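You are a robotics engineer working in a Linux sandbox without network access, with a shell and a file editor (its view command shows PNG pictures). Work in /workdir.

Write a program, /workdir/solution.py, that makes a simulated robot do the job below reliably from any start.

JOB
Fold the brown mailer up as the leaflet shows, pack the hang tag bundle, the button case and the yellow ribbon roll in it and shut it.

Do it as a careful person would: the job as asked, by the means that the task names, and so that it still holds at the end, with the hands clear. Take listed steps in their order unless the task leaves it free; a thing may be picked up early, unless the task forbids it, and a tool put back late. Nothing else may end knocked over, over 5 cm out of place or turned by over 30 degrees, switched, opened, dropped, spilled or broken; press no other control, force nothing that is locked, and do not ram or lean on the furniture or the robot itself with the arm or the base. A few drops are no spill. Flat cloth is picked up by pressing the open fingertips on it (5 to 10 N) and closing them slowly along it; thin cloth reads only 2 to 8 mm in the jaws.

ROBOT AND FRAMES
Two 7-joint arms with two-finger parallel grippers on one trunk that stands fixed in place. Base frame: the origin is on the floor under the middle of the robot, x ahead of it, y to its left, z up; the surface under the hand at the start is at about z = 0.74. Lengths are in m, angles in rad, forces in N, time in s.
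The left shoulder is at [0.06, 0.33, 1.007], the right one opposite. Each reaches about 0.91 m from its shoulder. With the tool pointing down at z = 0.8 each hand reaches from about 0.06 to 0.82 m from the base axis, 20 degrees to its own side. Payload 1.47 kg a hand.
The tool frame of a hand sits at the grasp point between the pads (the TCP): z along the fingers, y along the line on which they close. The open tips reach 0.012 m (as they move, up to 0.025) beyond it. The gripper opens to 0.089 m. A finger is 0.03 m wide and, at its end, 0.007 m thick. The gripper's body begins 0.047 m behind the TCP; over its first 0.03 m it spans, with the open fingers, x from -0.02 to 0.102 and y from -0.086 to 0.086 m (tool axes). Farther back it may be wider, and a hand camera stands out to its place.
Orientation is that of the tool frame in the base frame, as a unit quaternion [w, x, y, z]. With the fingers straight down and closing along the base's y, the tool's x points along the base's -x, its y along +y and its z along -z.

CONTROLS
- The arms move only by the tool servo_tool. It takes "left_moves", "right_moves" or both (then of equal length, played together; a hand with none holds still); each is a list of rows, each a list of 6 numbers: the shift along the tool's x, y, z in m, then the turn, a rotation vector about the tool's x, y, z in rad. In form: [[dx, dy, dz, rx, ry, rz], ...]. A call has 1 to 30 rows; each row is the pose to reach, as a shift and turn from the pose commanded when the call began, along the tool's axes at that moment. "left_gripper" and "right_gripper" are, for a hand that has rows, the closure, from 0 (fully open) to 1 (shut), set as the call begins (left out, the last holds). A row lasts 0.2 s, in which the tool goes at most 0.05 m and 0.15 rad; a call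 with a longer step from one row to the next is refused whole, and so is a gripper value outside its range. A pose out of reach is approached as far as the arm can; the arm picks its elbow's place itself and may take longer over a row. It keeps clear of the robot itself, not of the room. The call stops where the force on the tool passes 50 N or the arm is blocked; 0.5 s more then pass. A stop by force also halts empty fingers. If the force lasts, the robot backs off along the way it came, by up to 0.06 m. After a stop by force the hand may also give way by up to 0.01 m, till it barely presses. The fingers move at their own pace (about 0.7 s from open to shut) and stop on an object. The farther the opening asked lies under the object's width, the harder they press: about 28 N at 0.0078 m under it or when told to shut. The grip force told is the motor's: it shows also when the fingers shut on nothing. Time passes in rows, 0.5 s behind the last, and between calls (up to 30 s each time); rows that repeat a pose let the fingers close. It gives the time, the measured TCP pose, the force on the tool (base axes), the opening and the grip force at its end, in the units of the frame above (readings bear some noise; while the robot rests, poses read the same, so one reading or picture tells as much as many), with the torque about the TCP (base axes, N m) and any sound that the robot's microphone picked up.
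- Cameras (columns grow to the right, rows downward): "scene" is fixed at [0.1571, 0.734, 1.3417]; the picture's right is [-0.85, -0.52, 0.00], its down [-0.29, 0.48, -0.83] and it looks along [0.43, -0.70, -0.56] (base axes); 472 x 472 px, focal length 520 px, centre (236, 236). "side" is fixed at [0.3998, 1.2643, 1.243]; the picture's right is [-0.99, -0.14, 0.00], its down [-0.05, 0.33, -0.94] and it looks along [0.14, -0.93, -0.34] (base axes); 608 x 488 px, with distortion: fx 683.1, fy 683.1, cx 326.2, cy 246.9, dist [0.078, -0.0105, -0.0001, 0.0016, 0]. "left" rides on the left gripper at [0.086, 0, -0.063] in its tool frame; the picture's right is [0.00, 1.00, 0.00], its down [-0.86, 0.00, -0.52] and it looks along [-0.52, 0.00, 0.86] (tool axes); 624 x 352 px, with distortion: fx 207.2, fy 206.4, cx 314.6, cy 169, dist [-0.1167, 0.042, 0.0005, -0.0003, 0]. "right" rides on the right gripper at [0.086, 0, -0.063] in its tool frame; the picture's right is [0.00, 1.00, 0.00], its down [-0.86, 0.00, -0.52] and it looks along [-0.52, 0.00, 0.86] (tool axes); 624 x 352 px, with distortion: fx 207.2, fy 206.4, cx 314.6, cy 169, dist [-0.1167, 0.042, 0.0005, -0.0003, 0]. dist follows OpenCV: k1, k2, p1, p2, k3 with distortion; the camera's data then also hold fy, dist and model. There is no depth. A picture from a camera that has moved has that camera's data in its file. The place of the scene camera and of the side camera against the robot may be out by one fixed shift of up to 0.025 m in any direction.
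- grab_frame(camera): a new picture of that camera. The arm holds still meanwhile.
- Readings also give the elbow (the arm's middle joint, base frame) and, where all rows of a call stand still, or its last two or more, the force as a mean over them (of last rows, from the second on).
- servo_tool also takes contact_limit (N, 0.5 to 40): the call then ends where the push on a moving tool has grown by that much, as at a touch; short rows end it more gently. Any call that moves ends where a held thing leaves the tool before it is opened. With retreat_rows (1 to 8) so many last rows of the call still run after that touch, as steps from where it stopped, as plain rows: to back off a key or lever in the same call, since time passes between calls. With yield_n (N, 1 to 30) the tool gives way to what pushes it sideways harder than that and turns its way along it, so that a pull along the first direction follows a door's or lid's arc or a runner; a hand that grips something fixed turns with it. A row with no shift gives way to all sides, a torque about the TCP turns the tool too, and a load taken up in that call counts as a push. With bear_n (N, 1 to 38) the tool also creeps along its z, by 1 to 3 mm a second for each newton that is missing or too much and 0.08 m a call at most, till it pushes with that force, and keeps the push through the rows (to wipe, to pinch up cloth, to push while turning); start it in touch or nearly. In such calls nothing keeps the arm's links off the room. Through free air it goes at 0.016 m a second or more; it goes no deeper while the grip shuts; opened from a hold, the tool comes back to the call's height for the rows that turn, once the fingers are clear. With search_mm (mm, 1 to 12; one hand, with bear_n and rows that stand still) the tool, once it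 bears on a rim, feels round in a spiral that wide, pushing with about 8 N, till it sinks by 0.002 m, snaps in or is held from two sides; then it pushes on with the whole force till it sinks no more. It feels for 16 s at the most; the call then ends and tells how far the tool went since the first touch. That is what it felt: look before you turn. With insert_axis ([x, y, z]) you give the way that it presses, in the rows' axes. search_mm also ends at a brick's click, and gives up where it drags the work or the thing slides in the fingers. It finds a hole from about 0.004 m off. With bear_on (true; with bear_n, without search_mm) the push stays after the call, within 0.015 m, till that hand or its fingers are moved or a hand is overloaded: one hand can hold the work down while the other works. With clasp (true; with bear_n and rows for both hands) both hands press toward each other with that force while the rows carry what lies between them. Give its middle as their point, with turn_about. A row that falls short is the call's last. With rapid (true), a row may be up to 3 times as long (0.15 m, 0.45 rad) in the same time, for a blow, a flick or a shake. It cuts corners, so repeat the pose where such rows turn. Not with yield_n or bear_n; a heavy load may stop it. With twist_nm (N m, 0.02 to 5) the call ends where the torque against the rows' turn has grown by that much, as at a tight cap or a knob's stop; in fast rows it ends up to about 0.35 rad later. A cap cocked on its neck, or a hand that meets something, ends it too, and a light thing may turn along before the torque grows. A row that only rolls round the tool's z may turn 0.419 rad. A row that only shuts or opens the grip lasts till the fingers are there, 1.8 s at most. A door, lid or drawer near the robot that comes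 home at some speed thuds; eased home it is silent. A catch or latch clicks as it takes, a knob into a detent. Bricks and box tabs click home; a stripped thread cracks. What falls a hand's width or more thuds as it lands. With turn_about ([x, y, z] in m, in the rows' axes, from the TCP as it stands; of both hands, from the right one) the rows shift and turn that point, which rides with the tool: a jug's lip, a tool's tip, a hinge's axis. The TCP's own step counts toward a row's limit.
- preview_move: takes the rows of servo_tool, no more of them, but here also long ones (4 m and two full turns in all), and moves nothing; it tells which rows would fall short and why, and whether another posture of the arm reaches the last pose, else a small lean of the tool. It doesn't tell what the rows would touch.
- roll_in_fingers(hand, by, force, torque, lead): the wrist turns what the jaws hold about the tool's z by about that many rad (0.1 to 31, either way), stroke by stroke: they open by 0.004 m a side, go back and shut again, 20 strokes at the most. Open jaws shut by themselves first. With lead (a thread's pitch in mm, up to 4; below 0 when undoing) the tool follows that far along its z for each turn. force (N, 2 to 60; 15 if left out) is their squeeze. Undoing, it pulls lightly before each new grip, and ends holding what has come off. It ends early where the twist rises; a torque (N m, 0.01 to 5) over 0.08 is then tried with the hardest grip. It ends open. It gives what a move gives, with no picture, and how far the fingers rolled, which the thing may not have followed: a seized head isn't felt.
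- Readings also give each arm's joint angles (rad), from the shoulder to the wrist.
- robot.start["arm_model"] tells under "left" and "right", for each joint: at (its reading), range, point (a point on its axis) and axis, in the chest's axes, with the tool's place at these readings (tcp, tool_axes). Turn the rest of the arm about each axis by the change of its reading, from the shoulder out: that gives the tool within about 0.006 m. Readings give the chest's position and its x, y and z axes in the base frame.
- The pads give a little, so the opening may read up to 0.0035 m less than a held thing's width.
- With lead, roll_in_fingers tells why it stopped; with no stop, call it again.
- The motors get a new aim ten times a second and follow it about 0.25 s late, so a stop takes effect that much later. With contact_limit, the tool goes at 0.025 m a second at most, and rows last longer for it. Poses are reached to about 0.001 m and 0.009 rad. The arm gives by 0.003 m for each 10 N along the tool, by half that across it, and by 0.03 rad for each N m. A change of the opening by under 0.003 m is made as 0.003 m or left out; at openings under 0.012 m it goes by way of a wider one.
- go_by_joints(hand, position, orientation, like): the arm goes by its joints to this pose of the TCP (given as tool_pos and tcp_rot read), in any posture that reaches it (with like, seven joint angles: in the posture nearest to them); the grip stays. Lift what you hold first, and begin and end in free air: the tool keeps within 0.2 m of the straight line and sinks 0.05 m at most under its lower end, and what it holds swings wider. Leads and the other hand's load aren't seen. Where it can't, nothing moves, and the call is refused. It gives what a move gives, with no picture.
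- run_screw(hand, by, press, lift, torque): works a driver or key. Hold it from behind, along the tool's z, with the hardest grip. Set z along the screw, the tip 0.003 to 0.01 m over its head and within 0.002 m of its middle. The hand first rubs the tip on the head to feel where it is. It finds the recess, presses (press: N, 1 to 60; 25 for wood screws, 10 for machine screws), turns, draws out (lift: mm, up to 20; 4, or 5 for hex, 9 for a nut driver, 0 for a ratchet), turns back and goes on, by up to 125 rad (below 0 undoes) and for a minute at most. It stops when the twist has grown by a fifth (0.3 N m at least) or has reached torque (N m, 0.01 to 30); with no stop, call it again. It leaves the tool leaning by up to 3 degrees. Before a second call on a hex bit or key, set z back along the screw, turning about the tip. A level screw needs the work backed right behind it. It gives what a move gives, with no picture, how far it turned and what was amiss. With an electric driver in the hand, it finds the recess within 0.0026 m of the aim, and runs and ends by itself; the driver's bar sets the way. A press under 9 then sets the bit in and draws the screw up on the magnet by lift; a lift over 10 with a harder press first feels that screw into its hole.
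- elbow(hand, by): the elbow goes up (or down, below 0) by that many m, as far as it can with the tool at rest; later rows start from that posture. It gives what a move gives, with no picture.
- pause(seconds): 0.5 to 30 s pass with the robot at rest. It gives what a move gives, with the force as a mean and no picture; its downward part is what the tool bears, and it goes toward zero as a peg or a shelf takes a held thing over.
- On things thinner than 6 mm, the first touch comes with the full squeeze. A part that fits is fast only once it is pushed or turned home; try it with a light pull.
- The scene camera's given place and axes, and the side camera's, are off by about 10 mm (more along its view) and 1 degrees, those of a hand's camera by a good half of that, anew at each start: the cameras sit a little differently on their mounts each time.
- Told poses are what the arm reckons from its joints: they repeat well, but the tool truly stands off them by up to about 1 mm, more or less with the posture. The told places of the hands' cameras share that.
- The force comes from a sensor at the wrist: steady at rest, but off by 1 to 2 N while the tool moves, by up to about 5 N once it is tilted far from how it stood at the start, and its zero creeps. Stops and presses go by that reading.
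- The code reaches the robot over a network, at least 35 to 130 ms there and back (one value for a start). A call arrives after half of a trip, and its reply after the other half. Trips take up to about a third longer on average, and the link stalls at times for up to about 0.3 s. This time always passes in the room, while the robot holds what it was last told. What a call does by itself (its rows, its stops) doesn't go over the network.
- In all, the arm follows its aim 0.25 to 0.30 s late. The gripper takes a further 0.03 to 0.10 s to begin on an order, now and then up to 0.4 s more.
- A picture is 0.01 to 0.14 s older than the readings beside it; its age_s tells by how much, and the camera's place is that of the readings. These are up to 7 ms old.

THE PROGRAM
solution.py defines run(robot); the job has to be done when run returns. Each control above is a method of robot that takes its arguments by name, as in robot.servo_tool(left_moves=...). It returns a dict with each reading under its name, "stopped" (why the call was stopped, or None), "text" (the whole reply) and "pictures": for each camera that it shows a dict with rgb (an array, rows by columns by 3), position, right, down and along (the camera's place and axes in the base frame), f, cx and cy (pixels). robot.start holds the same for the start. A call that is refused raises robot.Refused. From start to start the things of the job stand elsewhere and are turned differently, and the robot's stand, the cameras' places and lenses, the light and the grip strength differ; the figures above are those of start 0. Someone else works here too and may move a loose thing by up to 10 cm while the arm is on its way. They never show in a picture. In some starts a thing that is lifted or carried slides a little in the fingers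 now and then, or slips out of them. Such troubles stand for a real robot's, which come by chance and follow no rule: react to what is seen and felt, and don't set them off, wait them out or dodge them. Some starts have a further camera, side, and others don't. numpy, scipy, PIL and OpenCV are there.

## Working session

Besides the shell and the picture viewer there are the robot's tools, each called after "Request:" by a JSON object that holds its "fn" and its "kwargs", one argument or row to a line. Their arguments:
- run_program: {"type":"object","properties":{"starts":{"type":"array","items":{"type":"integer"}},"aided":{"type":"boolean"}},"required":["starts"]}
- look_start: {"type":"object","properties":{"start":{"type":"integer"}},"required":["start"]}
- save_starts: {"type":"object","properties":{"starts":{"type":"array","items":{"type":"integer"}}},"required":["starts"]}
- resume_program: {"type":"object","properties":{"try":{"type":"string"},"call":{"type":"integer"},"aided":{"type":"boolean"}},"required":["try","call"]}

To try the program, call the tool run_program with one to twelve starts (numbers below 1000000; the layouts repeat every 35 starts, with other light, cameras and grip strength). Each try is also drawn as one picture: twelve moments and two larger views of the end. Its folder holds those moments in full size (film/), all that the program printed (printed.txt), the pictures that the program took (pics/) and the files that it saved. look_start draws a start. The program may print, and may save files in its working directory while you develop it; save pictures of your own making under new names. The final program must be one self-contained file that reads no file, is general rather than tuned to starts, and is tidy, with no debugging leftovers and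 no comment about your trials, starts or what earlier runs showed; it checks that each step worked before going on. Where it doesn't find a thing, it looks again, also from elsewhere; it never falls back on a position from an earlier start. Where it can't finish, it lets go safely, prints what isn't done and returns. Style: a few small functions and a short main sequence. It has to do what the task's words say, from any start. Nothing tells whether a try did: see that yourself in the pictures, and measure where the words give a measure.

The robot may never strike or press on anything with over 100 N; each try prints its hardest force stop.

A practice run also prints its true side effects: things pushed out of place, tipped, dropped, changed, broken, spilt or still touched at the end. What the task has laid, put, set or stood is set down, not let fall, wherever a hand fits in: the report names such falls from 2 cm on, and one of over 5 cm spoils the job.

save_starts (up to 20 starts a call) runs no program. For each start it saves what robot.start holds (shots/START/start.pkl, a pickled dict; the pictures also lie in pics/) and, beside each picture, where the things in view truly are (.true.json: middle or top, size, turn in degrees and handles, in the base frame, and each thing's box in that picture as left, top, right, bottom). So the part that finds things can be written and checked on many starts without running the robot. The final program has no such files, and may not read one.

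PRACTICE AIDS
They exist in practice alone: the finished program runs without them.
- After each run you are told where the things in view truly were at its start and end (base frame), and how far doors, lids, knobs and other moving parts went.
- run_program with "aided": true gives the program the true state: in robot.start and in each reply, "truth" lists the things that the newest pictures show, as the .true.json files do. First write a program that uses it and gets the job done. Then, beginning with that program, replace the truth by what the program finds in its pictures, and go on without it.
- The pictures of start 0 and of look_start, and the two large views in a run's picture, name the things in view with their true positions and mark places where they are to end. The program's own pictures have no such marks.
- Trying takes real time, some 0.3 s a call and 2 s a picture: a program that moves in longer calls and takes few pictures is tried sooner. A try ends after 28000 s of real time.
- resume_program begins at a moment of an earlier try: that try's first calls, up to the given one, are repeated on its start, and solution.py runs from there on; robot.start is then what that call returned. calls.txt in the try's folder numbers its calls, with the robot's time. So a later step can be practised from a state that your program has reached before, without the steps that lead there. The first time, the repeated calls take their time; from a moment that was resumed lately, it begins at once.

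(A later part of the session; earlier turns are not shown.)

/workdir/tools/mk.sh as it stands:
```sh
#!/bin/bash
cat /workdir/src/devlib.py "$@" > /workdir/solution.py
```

View /workdir/view/a.png

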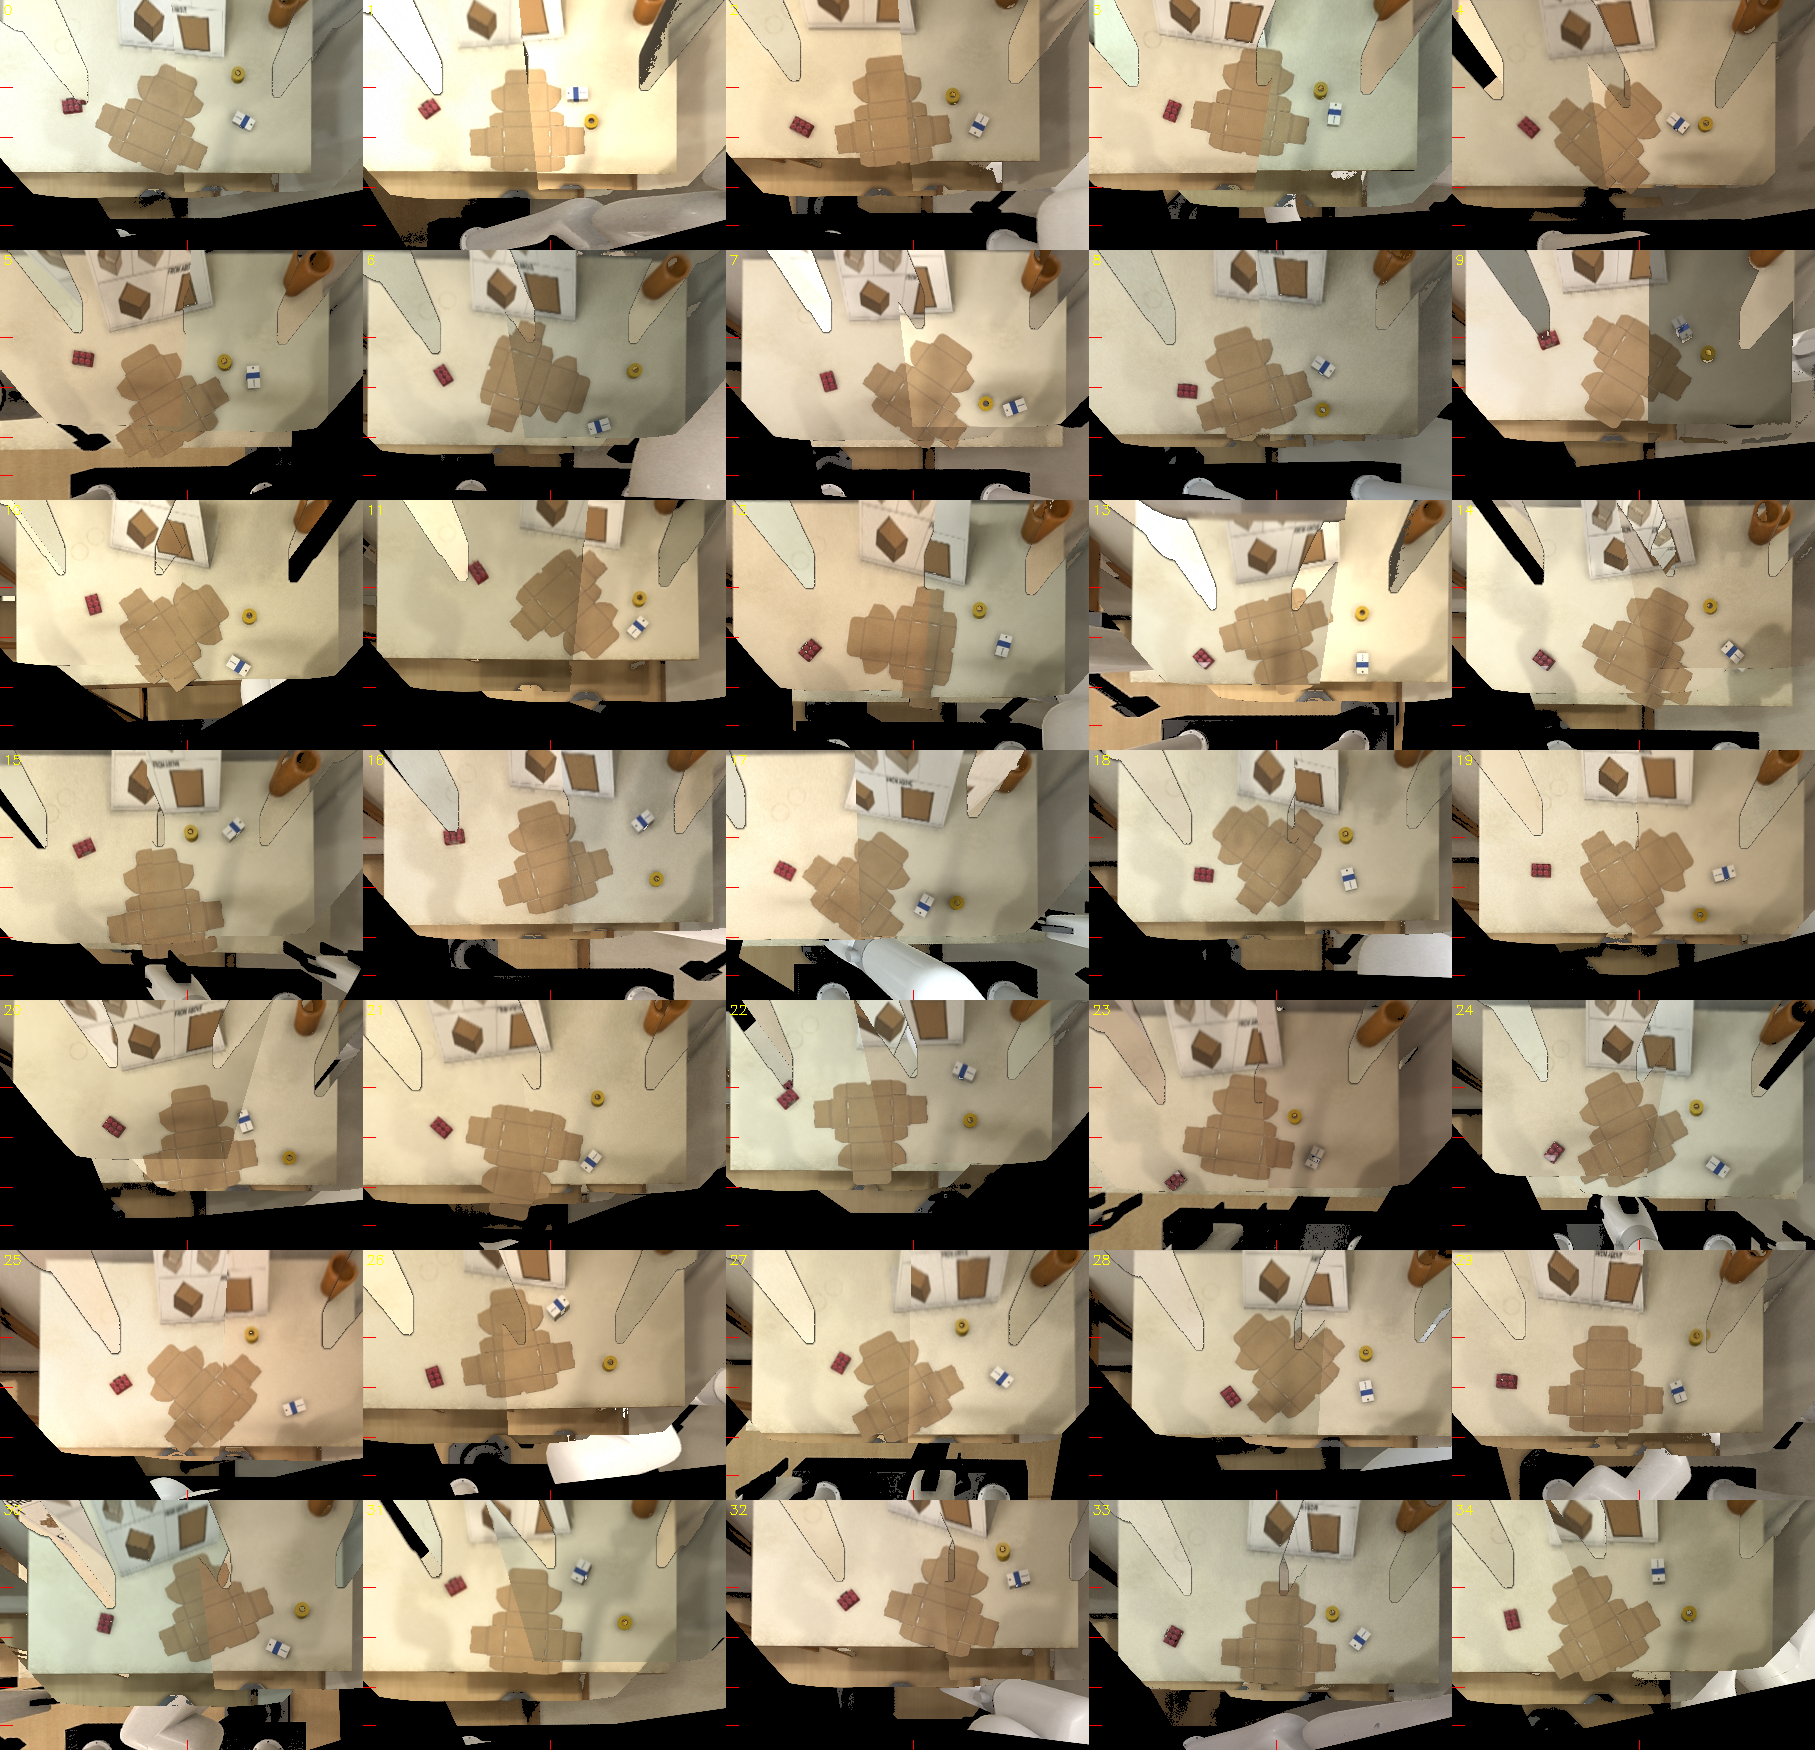

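```bash
cd /workdir && for i in 4 5 6; do echo "== e$i"; cat exp/e$i.py; done; tail -30 runs/012_start33/printed.txt | cut -c1-220
```

```text
== e4
def run(robot):
    b=Bot(robot); D=(0,0,-1); C=(0,-1,0); A=(0,1,0)
    H=(0.0,-0.45,-1); X=30
    T=(-0.015,0,TIP); TH=(0.015,0,TIP); Z=(0,0.1,-1)
    b.go(b.pose((-100,40,160),D,(1,0,0)),b.pose((200,-130,160),D,C,T),gl=1,gr=1)
    b.go(b.pose((X,0,60),H,A,TH),b.pose((X,-130,60),D,C,T))
    b.go(b.pose((X,0,10),H,A,TH),b.pose((X,-128,6),D,C,T))
    b.go(b.pose((X,-2,-2),H,A,TH),b.pose((X,-128,0.7),D,C,T),v=0.003,tag='hold',wait=1)
    b.go(right=b.pose((X,-117,0.7),D,C,T),v=0.002,tag='edge',wait=1)
    def P(a,L): c,s=cs(a); return b.pose((X,-59-L*c,1+L*s),D,C,T)
    a0=0
    for a in (10,20,30,40,60,80):
        b.go(right=[P(k,58) for k in range(a0+5,a+1,5)],v=0.006,tag=f'a{a}'); a0=a
    b.go(right=P(80,90),tag='away')
    b.call('pause',seconds=2); b.log('pause')
    b.snap('side')
== e5
def run(robot):
    b=Bot(robot); D=(0,0,-1); C=(-1,0,0); A=(0,1,0)
    H=(0.0,-0.45,-1); X=35
    T=pad(0.045,1); TH=(0.015,0,TIP); Z=(0,0.1,-1)
    b.go(b.pose((-100,40,160),D,(1,0,0)),b.pose((200,-130,160),D,C,T),gl=1,gr=0.5)
    print(b.M.T@b.cmd['right'][1][:,1])
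    if (b.M.T@b.cmd['right'][1][:,1])[1]>0: T=pad(0.045,-1)
    b.go(b.pose((X,10,60),H,A,TH),b.pose((X,-130,60),Z,C,T))
    b.go(b.pose((X,10,10),H,A,TH),b.pose((X,-128,6),Z,C,T))
    b.go(b.pose((X,8,-3),H,A,TH),b.pose((X,-128,1.0),Z,C,T),v=0.003,tag='hold',wait=1)
    b.go(right=b.pose((X,-117,1.0),Z,C,T),v=0.002,tag='edge',wait=1)
    def P(a,L): c,s=cs(a); return b.pose((X,-59-L*c,1+L*s),Z,C,T)
    for a in (2,4,6,9,12,16,20,25,30,40):
        b.go(right=P(a,57.5),v=0.006,tag=f'a{a}',wait=2)
    b.go(right=P(40,90),tag='away')
    b.call('pause',seconds=1); b.log('pause')
    b.go(b.pose((X,8,20),H,A,TH))
== e6
def run(robot):
    b=Bot(robot); D=(0,0,-1); C=(0,-1,0); A=(0,1,0)
    H=(0.0,-0.3,-1); TH=(0.015,0,ext(0.089))
    b.go(b.pose((-100,40,160),D,(1,0,0)),b.pose((200,-130,160),D,C),gl=0,gr=1)
    b.go(b.pose((0,50,60),H,A,TH))
    b.go(b.pose((0,50,8),H,A,TH))
    b.go(b.pose((0,50,0),H,A,TH),v=0.003,tag='press',wait=1)
    b.go(b.pose((0,15,0),H,A,TH),v=0.015,tag='drag',wait=1)
    b.go(b.pose((0,-25,0),H,A,TH),v=0.005,tag='drag',wait=1)
    b.go(b.pose((0,-25,20),H,A,TH),tag='up')
    b.sync_truth()
    H=(0.0,-0.45,-1)
    b.go(b.pose((-30,35,10),H,A,TH))
    b.go(b.pose((-30,35,-2),H,A,TH),v=0.004,tag='hold')
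    X=45; Z=(0,1,-1); C=(-1,0,0); T=(0,0.005,TIP)
    b.go(right=b.pose((X,-150,60),Z,C,T))
    b.go(right=b.pose((X,-135,-25),Z,C,T))
    b.go(right=b.pose((X,-112,-25),Z,C,T),v=0.01,tag='under')
    def P(a,L=53): c,s=cs(a); return b.pose((X,-59-L*c-1.5*s,1.5+L*s-1.5*c),Z,C,T)
    b.go(right=P(-3),v=0.01,tag='0',wait=2)
    for a in (5,10,15,20,30,45,60):
        b.go(right=P(a),v=0.01,tag=f'a{a}',wait=2)
        if a in(20,45,60): b.go(right=[P(k) for k in range(a-10,-6,-10)],v=0.01,tag='rel',wait=2)
    b.snap('side')
#4 press| l[-19.4  20.6  -9.4]F[-1.9 -2.8  8. ]w89 r[ 199.9 -130.6  160.2]F[-0.1 -0.3  0. ]w0 m[1. 0. 1.]y-92t0 
#5 drag| l[-19.  -32.6  -9.5]F[-0.2  2.1  6.9]w89 r[ 199.9 -130.5  160.2]F[ 0.1 -0.2  0. ]w0 m[  3.1 -31.9   1. ]y-91t0 
#6 up| l[-20.8 -35.3   7.3]F[0.1 0.1 0.1]w89 r[ 200.  -130.4  160.2]F[-0.1 -0.3  0. ]w0 m[  2.1 -31.9   2. ]y-91t0 
#8 hold| l[-29.4   6.5  -2.7]F[-2.8 -4.2 12. ]w89 r[ 196.  -102.2  160.3]F[ 0.1 -0.2  0. ]w0 m[1. 0. 1.]y-91t0 
#11 under| l[-29.1   9.4  -2.7]F[-0.3  1.3  7.7]w89 r[  45.7 -121.6  -13.3]F[ 3.4 -6.4  0.7]w0 m[-0.1  5.   2. ]y-90t0 
#13 0| l[-29.3   9.8  -2.7]F[-0.6  1.8  7.8]w89 r[  45.7 -119.5   -7.6]F[ 3.4 -5.3 -1.9]w0 m[-0.1  6.   1. ]y-90t0 F4.1
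#14 a5| l[-29.2   9.9  -2.7]F[-0.4  2.   7.6]w89 r[  45.1 -118.     1.2]F[ 1.2 -3.2 -1.8]w0 m[-0.1  6.   1. ]y-90t0 F3.6
#15 a10| l[-29.2   9.9  -2.7]F[-0.4  1.9  7.7]w89 r[  44.5 -116.9    6. ]F[ 1.7 -1.1 -0.9]w0 m[0.9 6.  1. ]y-90t0 F0.6
#16 a15| l[-29.2   9.9  -2.7]F[-0.4  1.8  7.7]w89 r[  45.1 -115.6   10.5]F[ 1.6 -1.  -0.9]w0 m[0.9 6.  1. ]y-90t0 F0.6
#17 a20| l[-29.2   9.8  -2.7]F[-0.5  1.8  7.8]w89 r[  45.1 -114.6   15.3]F[ 1.6 -1.2 -0.8]w0 m[0.9 6.  1. ]y-90t0 F0.6
#18 rel| l[-29.1   9.8  -2.4]F[-0.4  1.5  8.7]w89 r[  43.9 -116.4   -1.5]F[ 3.  -0.7  4.6]w0 m[0.9 6.  2. ]y-90t1 B0.7 F-3.4
#19 a30| l[-29.2   9.7  -2.7]F[-0.6  1.8  7.9]w89 r[  44.  -110.6   24.1]F[ 1.7 -1.2 -0.9]w0 m[0.9 6.  1. ]y-90t0 
#20 a45| l[-29.2   9.7  -2.7]F[-0.4  1.6  7.9]w89 r[  44.4 -102.5   36. ]F[ 1.5 -1.3 -0.8]w0 m[0.9 6.  1. ]y-90t0 
#21 rel| l[-29.    9.2  -1.4]F[-0.9  0.2 10.4]w89 r[  44.  -116.3   -4.9]F[ 3.3 -0.8  7.7]w0 m[0.9 6.  3. ]y-90t2 B1.8 F-9.7
#22 a60| l[-29.5   9.4  -2.8]F[-0.6  1.6  8.1]w89 r[ 44.8 -91.9  44.4]F[ 1.5 -1.  -0.9]w0 m[0.9 6.  1. ]y-89t0 
#23 rel| l[-29.4   9.3  -2.5]F[-0.8  1.3  8.8]w89 r[  44.4 -116.6   -1.4]F[ 3.7 -1.5  4.3]w0 m[0.9 6.  2. ]y-89t1 B0.7 F-3.5
```

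```bash
cd /workdir && cat > src/devlib.py <<'E'
import numpy as np
from scipy.spatial.transform import Rotation as Rot
np.set_printoptions(suppress=True,precision=1,linewidth=200)
HAND={1:'right',-1:'left'}
DOWN=np.diag([-1.,1,-1])
def unit(v):
    v=np.asarray(v,float); return v/np.linalg.norm(v)
def q2R(q): return Rot.from_quat([q[1],q[2],q[3],q[0]]).as_matrix()
def Rv(v): return Rot.from_rotvec(v).as_matrix()
def Rz(a): return Rv([0,0,np.radians(a)])
def Rx(a): return Rv([np.radians(a),0,0])
def Ry(a): return Rv([0,np.radians(a),0])
def axes(z,x):
    z=unit(z); x=unit(np.asarray(x,float)-z*np.dot(x,z)); return np.stack([x,np.cross(z,x),z],1)
def cs(a): return np.cos(np.radians(a)),np.sin(np.radians(a))
def ext(w): return 55*np.sqrt(1-((w/2-9)/55)**2)-29.8
TIP=ext(0)
def closure(w):
    return float(np.clip(np.interp(w,[0,45,89],[1,0.5,0]),0,1))
def split(s,R):
    ax=np.cross([0,0,-1],R[:,2]); n=np.linalg.norm(ax); sw=ax/max(n,1e-9)*np.arctan2(n,-R[2,2])
    T=Rv(-sw)@R@DOWN; lo=-5.4 if s>0 else -0.7
    return np.array([sw[0],sw[1],(np.arctan2(T[1,0],T[0,0])-lo)%(2*np.pi)+lo])
def join(a): return Rv([a[0],a[1],0])@Rv([0,0,a[2]])@DOWN
SH={'front wall':'F','back wall':'B','left front ear':'eLF','right front ear':'eRF','left back ear':'eLB','right back ear':'eRB','left outer wall':'Lo','left wall top':'Lt','left inner wall':'Li','right outer wall':'Ro','right wall top':'Rt','right inner wall':'Ri','lid':'lid','tuck flap':'tuck','left lid wing':'wL','right lid wing':'wR'}
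class Bot:
    n=0
    def __init__(b,robot):
        b.r=robot; b.last=robot.start; b.T={}
        b.cmd={s:b.meas(s) for s in HAND}; b.note(robot.start); b.sync()
    def note(b,r):
        t=r.get('truth',[]); t=t['things'] if isinstance(t,dict) else t
        b.fresh={x['name']:x for x in t}; b.T.update(b.fresh)
    def meas(b,s): return np.array(b.last[HAND[s]+'_tool_pos'])*1e3,q2R(b.last[HAND[s]+'_tcp_rot'])
    def sync(b):
        m=b.T.get('brown mailer')
        if not m: return
        yaw=m['yaw']; P=[b.fresh.get(f'brown mailer {k} outer wall') for k in('left','right')]
        if all(P): d=np.array(P[1]['pivot'])-P[0]['pivot']; yaw=np.degrees(np.arctan2(d[1],d[0]))
        b.o=np.array(m['centre'][:2]+[0.74])*1e3; b.M=Rz(yaw)
    def pose(b,p,z,x,tool=(0,0,TIP)):
        R=b.M@axes(z,x); return b.o+b.M@np.array(p,float)-R@np.array(tool,float),R
    def at(b,s,tool=(0,0,TIP)):
        p,R=b.meas(s); return b.M.T@(p+R@np.array(tool)-b.o)
    def shifted(b,s,d): return b.cmd[s][0]+b.M@np.array(d,float),b.cmd[s][1]
    def force(b,s): return b.M.T@b.last[HAND[s]+'_wrist_force']
    def width(b,s): return b.last[HAND[s]+'_gripper_width']*1e3
    def log(b,tag=''):
        T=b.fresh; a=' '.join(f"{SH[n[13:]]}{t['now']:.0f}" for n,t in sorted(T.items()) if 'now' in t and abs(t['now'])>1.5)
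        m=T.get('brown mailer')
        ms=f"m{np.round(b.M.T@(np.array(m['centre'])*1e3-b.o)).astype(int)}y{m['yaw']:.0f}t{m['tilt']}" if m else ''
        ex=[l for l in b.last['text'].split('\n') if any(w in l for w in('reach','sound','stop','click','clear','short','thud'))]
        print(f"#{b.n} {tag}|",' '.join(f"{HAND[s][0]}{np.round(b.at(s)).astype(int)}F{b.force(s)}w{b.width(s):.0f}" for s in(-1,1)),ms,a,*[e[:60] if e.startswith("stopped") else e[:260] for e in ex])
    def joints(b): print('  J',*[np.round(b.last[HAND[s]+'_joint angles'],2).tolist() for s in(-1,1)])
    def call(b,name,**k):
        r=getattr(b.r,name)(**k); b.n+=1; b.note(r)
        if name!='grab_frame': b.last={**b.last,**r}
        return r
    def snap(b,*cams):
        for c in cams: b.call('grab_frame',camera=c)
    def go(b,paths,v=45,w=0.13,grip={},tag=None,wait=0,**kw):
        P={s:(p if isinstance(p,list) else [p]) for s,p in paths.items()}
        for s in grip: P.setdefault(s,[b.cmd[s]])
        n=max(map(len,P.values())); rows={s:[] for s in P}; cur=dict(b.cmd)
        for i in range(n):
            new={s:P[s][min(i,len(P[s])-1)] for s in P}
            A={s:(split(s,cur[s][1]),split(s,new[s][1])) for s in P}
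            k=int(max(max(np.linalg.norm(new[s][0]-cur[s][0])/v,(np.linalg.norm((A[s][1]-A[s][0])[:2])+abs((A[s][1]-A[s][0])[2]))/w) for s in P))+1
            for s in P: rows[s]+=[(cur[s][0]+(new[s][0]-cur[s][0])*j/k,join(A[s][0]+(A[s][1]-A[s][0])*j/k)) for j in range(1,k+1)]
            cur.update(new)
        for s in P: rows[s]+=[rows[s][-1]]*wait
        N=len(rows[s]); i=0
        while i<N:
            j=min(N,i+30)
            while any(np.linalg.norm(Rot.from_matrix(b.cmd[s][1].T@r[1]).as_rotvec())>2.5 for s in P for r in rows[s][i:j]): j-=1
            a=dict(kw)
            for s in P:
                p,R=b.cmd[s]
                a[HAND[s]+'_moves']=[[*map(float,R.T@(q-p)/1e3),*map(float,Rot.from_matrix(R.T@Q).as_rotvec())] for q,Q in rows[s][i:j]]
            for s,g in grip.items(): a[HAND[s]+'_gripper']=closure(g)
            r=b.call('servo_tool',**a); i=j
            bad=r['stopped'] or 'out of reach' in r['text']
            for s in P: b.cmd[s]=b.meas(s) if bad or 'bear_n' in kw else rows[s][j-1]
            if bad: break
        if tag is not None or (bad and 'contact_limit' not in kw) or 'sound' in r['text']: b.log(tag or '')
        if bad and 'contact_limit' not in kw: b.joints(); raise SystemExit_(tag)
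        return not bad
class SystemExit_(Exception): pass
D=(0,0,-1)
def run(robot):
    b=Bot(robot)
    try: main(b)
    except SystemExit_ as e: print('ABORT',e); b.snap('side','scene')
E
cat > exp/s1.py <<'E'
def hold_back(b,x,y,z): return b.pose((x,y,z),(0,-0.45,-1),(0,1,0),(15,0,ext(89)))
def front_pose(b,X,th,lean,push=0):
    c,s=cs(th); u=np.array([0,-c,s]); v=np.array([0,s,c]); cl,sl=cs(lean); Z=np.array([0,sl,-cl]); f=np.array([0,cl,sl])
    H=np.array([X,-59+push,1.5])
    if th<90-lean: p=H+63*u-1.5*v+14*Z-6.3*f
    else: p=H+49*u-(1.5+5*abs(f@v))*v
    return b.pose(p,Z,(-1,0,0))
def main(b):
    EDGE=285
    b.go({-1:hold_back(b,0,60,100),1:b.pose((170,-130,160),D,(-1,0,0))},grip={-1:89,1:0})
    for i in range(2):
        d=(EDGE+100-b.o[0])
        if abs(d)<4: break
        b.go({-1:hold_back(b,0,45,10)})
        b.go({-1:hold_back(b,0,43,-2)},v=4,tag='press')
        b.go({-1:hold_back(b,0,43+d*1.15,-2)},v=5,tag='drag')
        b.go({-1:b.shifted(-1,(0,0,20))}); b.sync(); print(b.o)
    X=25
    b.go({-1:hold_back(b,0,18,12),1:front_pose(b,X,60,25,-70)})
    b.go({-1:hold_back(b,0,15,-4)},v=4,tag='hold')
    b.go({1:[front_pose(b,X,20,25,-14),front_pose(b,X,0,25,-12)]},v=20,tag='low')
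    b.go({1:front_pose(b,X,0,25,3)},v=4,tag='edge')
    b.go({1:[front_pose(b,X,t,25,3) for t in(5,10,15)]},v=4,tag='15')
    b.go({1:[front_pose(b,X,t,l,2) for t,l in((20,28),(25,32),(30,36),(35,40),(40,45),(50,45),(60,45))]},v=5,tag='60')
    b.go({1:[front_pose(b,X,t,45,2) for t in range(70,121,10)]},v=6,tag='120')
    b.go({1:[front_pose(b,X,t,45,2) for t in(130,138,145)]},v=5,tag='145'); b.snap('side')
    b.go({1:[front_pose(b,X,t,45) for t in range(130,59,-10)]},v=12,tag='back')
    b.go({1:b.shifted(1,(120,-20,120)),-1:b.shifted(-1,(0,0,100))},tag='clear'); b.joints()
    b.snap('side')
E
tools/mk.sh exp/s1.py
```

```text
(no output)
```

Request:
{"fn": "run_program", "kwargs": {
  "starts": [33],
  "aided": true
}}

```text
start 33: the program ran to its end; ended at 13 s after 8 calls; force stops 0; side effects: none; picture: runs/016_start33/film.png
truly, at the start (base frame, m): brown mailer middle [0.428, -0.004, 0.741], turned -92.0 degrees; hang tag bundle middle [0.49, -0.325, 0.748], turned -37.0 degrees; brown mailer inside top [0.432, -0.005, 0.743], turned -92.0 degrees; button case middle [0.498, 0.416, 0.748], turned 152.0 degrees; yellow ribbon roll middle [0.59, -0.217, 0.748], turned -40.0 degrees; brown mailer left wall top middle [0.434, 0.155, 0.741], turned to 0.0 degrees (shut 90.0, open 0.0); brown mailer left outer wall middle [0.433, 0.12, 0.741], turned to -0.0 degrees (shut 90.0, open 0.0); brown mailer left inner wall middle [0.435, 0.19, 0.741], turned to 0.0 degrees (shut 90.0, open 0.0); brown mailer left back ear middle [0.521, 0.108, 0.741], turned to 0.0 degrees (shut 90.0, open 0.0); brown mailer left front ear middle [0.343, 0.115, 0.741], turned to -0.0 degrees (shut 90.0, open 0.0); brown mailer right inner wall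 middle [0.42, -0.198, 0.741], turned to 0.0 degrees (shut 90.0, open 0.0); brown mailer right wall top middle [0.421, -0.164, 0.741], turned to 0.0 degrees (shut 90.0, open 0.0); brown mailer back wall middle [0.518, -0.008, 0.741], turned to -0.0 degrees (shut 90.0, open 0.0); brown mailer right outer wall middle [0.423, -0.129, 0.741], turned to -0.0 degrees (shut 90.0, open 0.0); brown mailer front wall middle [0.337, -0.001, 0.741], turned to 0.0 degrees (shut 90.0, open 0.0); brown mailer left lid wing middle [0.612, 0.094, 0.741], turned to 0.0 degrees (shut 90.0, open 0.0)
truly, at the end (base frame, m): brown mailer middle [0.389, -0.005, 0.741], turned -92.0 degrees; hang tag bundle middle [0.49, -0.325, 0.748], turned -37.0 degrees; brown mailer inside top [0.393, -0.005, 0.743], turned -92.0 degrees; button case middle [0.498, 0.416, 0.748], turned 152.0 degrees; yellow ribbon roll middle [0.59, -0.217, 0.748], turned -40.0 degrees; brown mailer back wall middle [0.48, -0.008, 0.742], turned to 0.0 degrees (shut 90.0, open 0.0); brown mailer front wall middle [0.299, -0.002, 0.742], turned to 0.0 degrees (shut 90.0, open 0.0); brown mailer left outer wall middle [0.393, 0.12, 0.742], turned to 0.1 degrees (shut 90.0, open 0.0); brown mailer right outer wall middle [0.385, -0.13, 0.742], turned to 0.0 degrees (shut 90.0, open 0.0); brown mailer left back ear middle [0.482, 0.109, 0.742], turned to 0.0 degrees (shut 90.0, open 0.0); brown mailer right back ear middle [0.474, -0.124, 0.742], turned to 0.3 degrees (shut 90.0, open 0.0); brown mailer lid middle [0.568, -0.011, 0.742], turned to -0.0 degrees (shut 90.0, open 0.0); brown mailer left wall top middle [0.394, 0.155, 0.742], turned to -0.0 degrees (shut 90.0, open 0.0); brown mailer left front ear middle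 [0.304, 0.115, 0.742], turned to 0.0 degrees (shut 90.0, open 0.0); brown mailer right front ear middle [0.296, -0.118, 0.742], turned to 0.0 degrees (shut 90.0, open 0.0); brown mailer right wall top middle [0.384, -0.164, 0.742], turned to 0.0 degrees (shut 90.0, open 0.0)
truly, parts that move: brown mailer left wall top turns from 90 (shut) to 0 (open) degrees: 0 at the start, 0 to 0 on the way, -0 at the end; brown mailer left outer wall turns from 90 (shut) to 0 (open) degrees: -0 at the start, -0 to 0.1 on the way, 0.1 at the end; brown mailer left inner wall turns from 90 (shut) to 0 (open) degrees: 0 at the start, 0 to 0 on the way, 0 at the end; brown mailer left back ear turns from 90 (shut) to 0 (open) degrees: 0 at the start, 0 to 0 on the way, 0 at the end; brown mailer left front ear turns from 90 (shut) to 0 (open) degrees: -0 at the start, -0 to -0 on the way, 0 at the end; brown mailer right inner wall turns from 90 (shut) to 0 (open) degrees: 0 at the start, 0 to 0 on the way, 0 at the end; brown mailer right wall top turns from 90 (shut) to 0 (open) degrees: 0 at the start, 0 to 0 on the way, 0 at the end; brown mailer back wall turns from 90 (shut) to 0 (open) degrees: -0 at the start, -0 to -0 on the way, 0 at the end
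#4 press| l[ 0 26 -3]F[-1.7 -2.1  9.9]w89 r[ 170 -130  160]F[ 0.  -0.1  0. ]w0 m[0 0 1]y-92t0 
#5 drag| l[  0 -22  -4]F[0.3 3.  6.9]w90 r[ 170 -130  160]F[ 0.  -0.1  0. ]w0 m[  2 -38   1]y-92t0 
#6 | l[  0 -25  13]F[ 0.  -0.2  0.2]w89 r[ 170 -130  160]F[0.1 0.  0. ]w0 m[  2 -39   1]y-92t0  stopped in row 1 (left hand): the held thing left the tool; 
  J [0.91, 0.6, -0.29, 1.8, 0.43, 1.17, 0.34] [0.96, -0.66, -0.32, 2.71, -0.22, 1.07, -0.74]
ABORT None
```

```bash
cd /workdir && python3 - <<'E'
s=open('src/devlib.py').read()
s=s.replace("""            r=b.call('servo_tool',**a); i=j
""","""            r=b.call('servo_tool',**a)
            if r['stopped'] and 'left the tool' in r['stopped']:
                print('  (',r['stopped'],')')
                for s in P: b.cmd[s]=b.meas(s)
                k=min(range(i,j),key=lambda k:sum(np.linalg.norm(rows[s][k][0]-b.cmd[s][0]) for s in P))
                return b.go({s:rows[s][k:] for s in P},v=49,w=0.145,tag=tag,**kw)
            i=j
""")
open('src/devlib.py','w').write(s)
E
tools/mk.sh exp/s1.py
```

```text
(no output)
```

Request:
{"fn": "run_program", "kwargs": {
  "starts": [33],
  "aided": true
}}

```text
start 33: the program ran to its end; ended at 37 s after 22 calls; force stops 0; side effects: none; picture: runs/017_start33/film.png
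truly, at the start (base frame, m): brown mailer middle [0.428, -0.004, 0.741], turned -92.0 degrees; hang tag bundle middle [0.49, -0.325, 0.748], turned -37.0 degrees; brown mailer inside top [0.432, -0.005, 0.743], turned -92.0 degrees; button case middle [0.498, 0.416, 0.748], turned 152.0 degrees; yellow ribbon roll middle [0.59, -0.217, 0.748], turned -40.0 degrees; brown mailer left wall top middle [0.434, 0.155, 0.741], turned to 0.0 degrees (shut 90.0, open 0.0); brown mailer left outer wall middle [0.433, 0.12, 0.741], turned to -0.0 degrees (shut 90.0, open 0.0); brown mailer left inner wall middle [0.435, 0.19, 0.741], turned to 0.0 degrees (shut 90.0, open 0.0); brown mailer left back ear middle [0.521, 0.108, 0.741], turned to 0.0 degrees (shut 90.0, open 0.0); brown mailer left front ear middle [0.343, 0.115, 0.741], turned to -0.0 degrees (shut 90.0, open 0.0); brown mailer right inner wall middle [0.42, -0.198, 0.741], turned to 0.0 degrees (shut 90.0, open 0.0); brown mailer right wall top middle [0.421, -0.164, 0.741], turned to 0.0 degrees (shut 90.0, open 0.0); brown mailer back wall middle [0.518, -0.008, 0.741], turned to -0.0 degrees (shut 90.0, open 0.0); brown mailer right outer wall middle [0.423, -0.129, 0.741], turned to -0.0 degrees (shut 90.0, open 0.0); brown mailer front wall middle [0.337, -0.001, 0.741], turned to 0.0 degrees (shut 90.0, open 0.0); brown mailer left lid wing middle [0.612, 0.094, 0.741], turned to 0.0 degrees (shut 90.0, open 0.0)
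truly, at the end (base frame, m): brown mailer middle [0.392, -0.006, 0.742], turned -91.0 degrees; hang tag bundle middle [0.49, -0.325, 0.748], turned -37.0 degrees; brown mailer inside top [0.396, -0.006, 0.743], turned -91.0 degrees; button case middle [0.498, 0.416, 0.748], turned 152.0 degrees; yellow ribbon roll middle [0.59, -0.217, 0.748], turned -40.0 degrees; brown mailer front wall middle [0.322, -0.005, 0.771], turned to 69.2 degrees (shut 90.0, open 0.0); brown mailer back wall middle [0.483, -0.008, 0.741], turned to 0.0 degrees (shut 90.0, open 0.0); brown mailer left front ear middle [0.324, 0.111, 0.77], turned to -1.1 degrees (shut 90.0, open 0.0); brown mailer right front ear middle [0.319, -0.121, 0.77], turned to -1.1 degrees (shut 90.0, open 0.0); brown mailer left outer wall middle [0.395, 0.119, 0.742], turned to 0.1 degrees (shut 90.0, open 0.0); brown mailer right outer wall middle [0.389, -0.131, 0.742], turned to -0.0 degrees (shut 90.0, open 0.0); brown mailer left back ear middle [0.484, 0.108, 0.742], turned to 0.0 degrees (shut 90.0, open 0.0); brown mailer right back ear middle [0.479, -0.124, 0.742], turned to 0.0 degrees (shut 90.0, open 0.0); brown mailer left wall top middle [0.395, 0.154, 0.742], turned to -0.0 degrees (shut 90.0, open 0.0); brown mailer right wall top middle [0.389, -0.166, 0.742], turned to 0.0 degrees (shut 90.0, open 0.0); brown mailer lid middle [0.571, -0.01, 0.742], turned to -0.0 degrees (shut 90.0, open 0.0)
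truly, parts that move: brown mailer left wall top turns from 90 (shut) to 0 (open) degrees: 0 at the start, 0 to 0 on the way, -0 at the end; brown mailer left outer wall turns from 90 (shut) to 0 (open) degrees: -0 at the start, -0 to 0.1 on the way, 0.1 at the end; brown mailer left inner wall turns from 90 (shut) to 0 (open) degrees: 0 at the start, 0 to 0 on the way, 0 at the end; brown mailer left back ear turns from 90 (shut) to 0 (open) degrees: 0 at the start, 0 to 0 on the way, 0 at the end; brown mailer left front ear turns from 90 (shut) to 0 (open) degrees: -0 at the start, -2.7 to -0 on the way, -1.1 at the end; brown mailer right inner wall turns from 90 (shut) to 0 (open) degrees: 0 at the start, 0 to 0 on the way, 0 at the end; brown mailer right wall top turns from 90 (shut) to 0 (open) degrees: 0 at the start, 0 to 0 on the way, 0 at the end; brown mailer back wall turns from 90 (shut) to 0 (open) degrees: -0 at the start, -0 to 1.7 on the way, 0 at the end
#4 press| l[ 0 25 -3]F[-3.2 -2.8 10.6]w89 r[ 170 -130  160]F[-0.2 -0.2 -0.1]w0 m[1 0 1]y-92t0 
#5 drag| l[  1 -21  -3]F[0.4 3.6 7.4]w90 r[ 170 -130  160]F[ 0.1 -0.1  0.1]w0 m[  2 -37   1]y-92t0 
[390.  -5. 740.]
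#8 press| l[ 0 25 -3]F[-3.4 -3.1 11.4]w89 r[167 -93 160]F[ 0.1 -0.1  0. ]w0 m[0 0 1]y-92t0 
#9 drag| l[ 0 23 -3]F[-1.2  3.4  8.1]w89 r[167 -93 160]F[0.2 0.  0. ]w0 m[ 0 -2  1]y-92t0 
[387.  -5. 740.]
#12 hold| l[ 0 -2 -3]F[-3.8 -4.  15.7]w89 r[  25 -162   40]F[ 1.1 -0.7 -0.7]w0 m[1 1 1]y-92t0 
#13 low| l[ 0 -2 -3]F[-3.6 -3.9 15.7]w89 r[  25 -134  -16]F[ 1.2 -0.9 -0.5]w0 m[1 1 1]y-92t0 
#14 edge| l[ 1  1 -3]F[-0.9  2.1 11.4]w90 r[  25 -123  -16]F[ 3.2 -7.9 -0.3]w0 m[1 5 1]y-91t0 
#15 15| l[ 1  2 -3]F[-1.   3.3 10.7]w90 r[  26 -121   -1]F[ 1.9 -6.9 -3.4]w0 m[1 6 2]y-91t0 F14
#16 60| l[ 1  2 -2]F[-1.3  2.7 13.4]w90 r[ 25 -88  40]F[ 2.5 -3.2 -4.6]w0 m[2 6 3]y-91t2 B2 F57
#17 120| l[ 1  2 -3]F[-0.6  3.  11.2]w90 r[ 24 -35  48]F[ 1.9 -3.6  2.2]w0 m[2 6 1]y-91t0 F114
#18 145| l[ 1  2 -3]F[-0.7  3.1 11.1]w90 r[ 23 -19  35]F[ 2.1 -4.1  5.1]w0 m[2 6 1]y-91t0 F136 eLF-2 eRF-2
#20 back| l[ 1  1 -3]F[-0.5  3.1 11. ]w90 r[ 25 -90  41]F[ 1.7 -1.1 -0.7]w0 m[2 6 1]y-91t0 F69
#21 clear| l[ 0 -4 91]F[-0.1 -0.2  0. ]w89 r[ 144 -110  161]F[ 1.5 -1.2 -0.9]w0 m[1 5 2]y-91t0 F69
  J [0.95, 0.42, -0.32, 1.83, 0.38, 1.3, 0.43] [1.14, -1.0, 0.16, 3.1, -0.78, 0.94, 0.17]
```

```bash
cd /workdir && tail -8 runs/017_start33/calls.txt | cut -c1-150; python3 - <<'E'
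s=open('exp/s1.py').read()
open('exp/common.py','w').write(s[:s.index('def main')])
E
cat > exp/s2.py <<'E'
def main(b):
    b.o=np.array([387,-5,740.]); X=25
    def F(): return b.T['brown mailer front wall']['now']
    def cyc(top,dwell):
        b.go({1:[front_pose(b,X,t,45,2) for t in list(range(80,top,10))+[top]]},v=12)
        a=F(); f=b.force(1)
        if dwell: b.call('pause',seconds=dwell)
        a2=F(); f2=b.force(1)
        b.go({1:[front_pose(b,X,t,45) for t in range(130,59,-10)]},v=12); r=F()
        b.call('pause',seconds=3); print(top,dwell,'max',a,a2,f,f2,'rest',r,F())
    b.go({1:[front_pose(b,X,t,45) for t in range(130,59,-10)]},v=12,tag='back')
    cyc(145,0); cyc(145,0); cyc(145,10); cyc(145,30); cyc(160,0); cyc(160,10)
E
tools/mk.sh exp/common.py exp/s2.py
```

```text
15 25.5 s servo_tool
16 28.1 s servo_tool
17 31.1 s servo_tool
18 33.0 s servo_tool
19 33.0 s grab_frame
20 35.5 s servo_tool
21 36.9 s servo_tool
22 36.9 s grab_frame
```

Request:
{"fn": "resume_program", "kwargs": {
  "try": "017_start33",
  "call": 18,
  "aided": true
}}

```text
start 33: the program ran to its end; ended at 138 s after 22 calls; force stops 0; side effects: trims box is still touched; picture: runs/018_start33/film.png
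truly, at the start (base frame, m): brown mailer middle [0.428, -0.004, 0.741], turned -92.0 degrees; hang tag bundle middle [0.49, -0.325, 0.748], turned -37.0 degrees; brown mailer inside top [0.432, -0.005, 0.743], turned -92.0 degrees; button case middle [0.498, 0.416, 0.748], turned 152.0 degrees; yellow ribbon roll middle [0.59, -0.217, 0.748], turned -40.0 degrees; brown mailer left wall top middle [0.434, 0.155, 0.741], turned to 0.0 degrees (shut 90.0, open 0.0); brown mailer left outer wall middle [0.433, 0.12, 0.741], turned to -0.0 degrees (shut 90.0, open 0.0); brown mailer left inner wall middle [0.435, 0.19, 0.741], turned to 0.0 degrees (shut 90.0, open 0.0); brown mailer left back ear middle [0.521, 0.108, 0.741], turned to 0.0 degrees (shut 90.0, open 0.0); brown mailer left front ear middle [0.343, 0.115, 0.741], turned to -0.0 degrees (shut 90.0, open 0.0); brown mailer right inner wall middle [0.42, -0.198, 0.741], turned to 0.0 degrees (shut 90.0, open 0.0); brown mailer right wall top middle [0.421, -0.164, 0.741], turned to 0.0 degrees (shut 90.0, open 0.0); brown mailer back wall middle [0.518, -0.008, 0.741], turned to -0.0 degrees (shut 90.0, open 0.0); brown mailer right outer wall middle [0.423, -0.129, 0.741], turned to -0.0 degrees (shut 90.0, open 0.0); brown mailer front wall middle [0.337, -0.001, 0.741], turned to 0.0 degrees (shut 90.0, open 0.0); brown mailer left lid wing middle [0.612, 0.094, 0.741], turned to 0.0 degrees (shut 90.0, open 0.0)
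truly, at the end (base frame, m): brown mailer middle [0.393, -0.006, 0.741], turned -91.0 degrees; hang tag bundle middle [0.49, -0.325, 0.748], turned -37.0 degrees; brown mailer inside top [0.397, -0.007, 0.743], turned -91.0 degrees; button case middle [0.498, 0.416, 0.748], turned 152.0 degrees; yellow ribbon roll middle [0.59, -0.217, 0.748], turned -40.0 degrees; brown mailer front wall middle [0.333, -0.005, 0.773], turned to 88.1 degrees (shut 90.0, open 0.0); brown mailer back wall middle [0.484, -0.008, 0.741], turned to 0.0 degrees (shut 90.0, open 0.0); brown mailer right front ear middle [0.324, -0.12, 0.771], turned to -14.8 degrees (shut 90.0, open 0.0); brown mailer left outer wall middle [0.396, 0.119, 0.742], turned to 0.0 degrees (shut 90.0, open 0.0); brown mailer right outer wall middle [0.391, -0.131, 0.742], turned to 0.0 degrees (shut 90.0, open 0.0); brown mailer left front ear middle [0.329, 0.11, 0.771], turned to -14.8 degrees (shut 90.0, open 0.0); brown mailer left back ear middle [0.485, 0.108, 0.742], turned to 0.0 degrees (shut 90.0, open 0.0); brown mailer right back ear middle [0.48, -0.124, 0.742], turned to 0.0 degrees (shut 90.0, open 0.0); brown mailer left wall top middle [0.397, 0.153, 0.742], turned to -0.0 degrees (shut 90.0, open 0.0); brown mailer right wall top middle [0.39, -0.166, 0.742], turned to -0.0 degrees (shut 90.0, open 0.0); brown mailer lid middle [0.573, -0.01, 0.742], turned to -0.0 degrees (shut 90.0, open 0.0)
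truly, parts that move: brown mailer left wall top turns from 90 (shut) to 0 (open) degrees: 0 at the start, 0 to 0 on the way, -0 at the end; brown mailer left outer wall turns from 90 (shut) to 0 (open) degrees: -0 at the start, -0 to 0.1 on the way, 0 at the end; brown mailer left inner wall turns from 90 (shut) to 0 (open) degrees: 0 at the start, 0 to 0 on the way, 0 at the end; brown mailer left back ear turns from 90 (shut) to 0 (open) degrees: 0 at the start, 0 to 0 on the way, 0 at the end; brown mailer left front ear turns from 90 (shut) to 0 (open) degrees: -0 at the start, -30.6 to -0 on the way, -14.8 at the end; brown mailer right inner wall turns from 90 (shut) to 0 (open) degrees: 0 at the start, 0 to 0 on the way, 0 at the end; brown mailer right wall top turns from 90 (shut) to 0 (open) degrees: 0 at the start, 0 to 0 on the way, -0 at the end; brown mailer back wall turns from 90 (shut) to 0 (open) degrees: -0 at the start, -0 to 1.7 on the way, 0 at the end
#1 back| l[ 1  2 -3]F[-0.5  3.1 10.8]w90 r[ 26 -89  38]F[ 1.6 -1.1 -0.9]w0 m[2 6 1]y-91t0 F69
145 0 max 139.2 139.2 [ 2.7 -7.4  7.4] [ 2.7 -7.4  7.4] rest 73.2 73.2
145 0 max 139.5 139.5 [ 4.1 -7.   7.7] [ 4.1 -7.   7.7] rest 76.0 76.0
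145 10 max 139.6 140.5 [ 4.1 -7.   7.5] [ 3.7 -6.4  6.3] rest 83.5 83.5
145 30 max 139.3 140.6 [ 3.2 -7.1  7.1] [ 2.8 -6.7  6. ] rest 83.8 83.8
160 0 max 146.5 146.5 [  9.3 -14.   22.5] [  9.3 -14.   22.5] rest 85.0 85.0
160 10 max 147.3 147.6 [  8.1 -14.4  21.1] [  7.5 -13.4  20.4] rest 88.1 88.1
```

```bash
cd /workdir && cat >> exp/common.py <<'E'
def ang(b,name): return b.T['brown mailer '+name]['now']
def wall_grip(b,s,X,th,r=28,up=0,w=0):
    c,si=cs(th); u=np.array([0,-c,si])
    return b.pose(np.array([X,-59,1.5+up])+r*u,-u,(s,0,0))
def fork(b,th,rho,beta,w,X=80,H=(0,59,1.5)):
    c,s=cs(th); u=np.array([0,c,s]); v=np.array([0,-s,c]); cb,sb=cs(beta)
    return b.pose(np.array(H)+(X,0,0)+rho*u+(w/2-1.5)*v,-(cb*np.array([1,0,0])+sb*u),u,(0,0,ext(w)))
E
cat > exp/s3.py <<'E'
def main(b):
    b.o=np.array([387,-5,740.]); X=25
    b.go({1:front_pose(b,X,149,45,2)},v=3,tag='149'); b.call('pause',seconds=8); b.log('dwell')
    b.go({1:[front_pose(b,X,t,45) for t in range(130,59,-10)]},v=12,tag='back')
    b.go({1:b.shifted(1,(150,20,100)),-1:b.shifted(-1,(0,0,100))},tag='clear'); b.sync()
    F=ang(b,'front wall')
    b.go({-1:wall_grip(b,-1,-15,F,90),1:fork(b,20,130,-25,89,220,(0,59,70))},grip={-1:40,1:89}); b.joints()
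    b.go({-1:wall_grip(b,-1,-15,F)},v=20)
    b.go({},grip={-1:0},wait=2,tag='grip')
    b.go({-1:[wall_grip(b,-1,-15,F-a,up=2) for a in(10,20,30,40,45)]},w=0.08,tag='pitch'); b.joints()
    b.snap('side','right')
E
tools/mk.sh exp/common.py exp/s3.py
```

```text
(no output)
```

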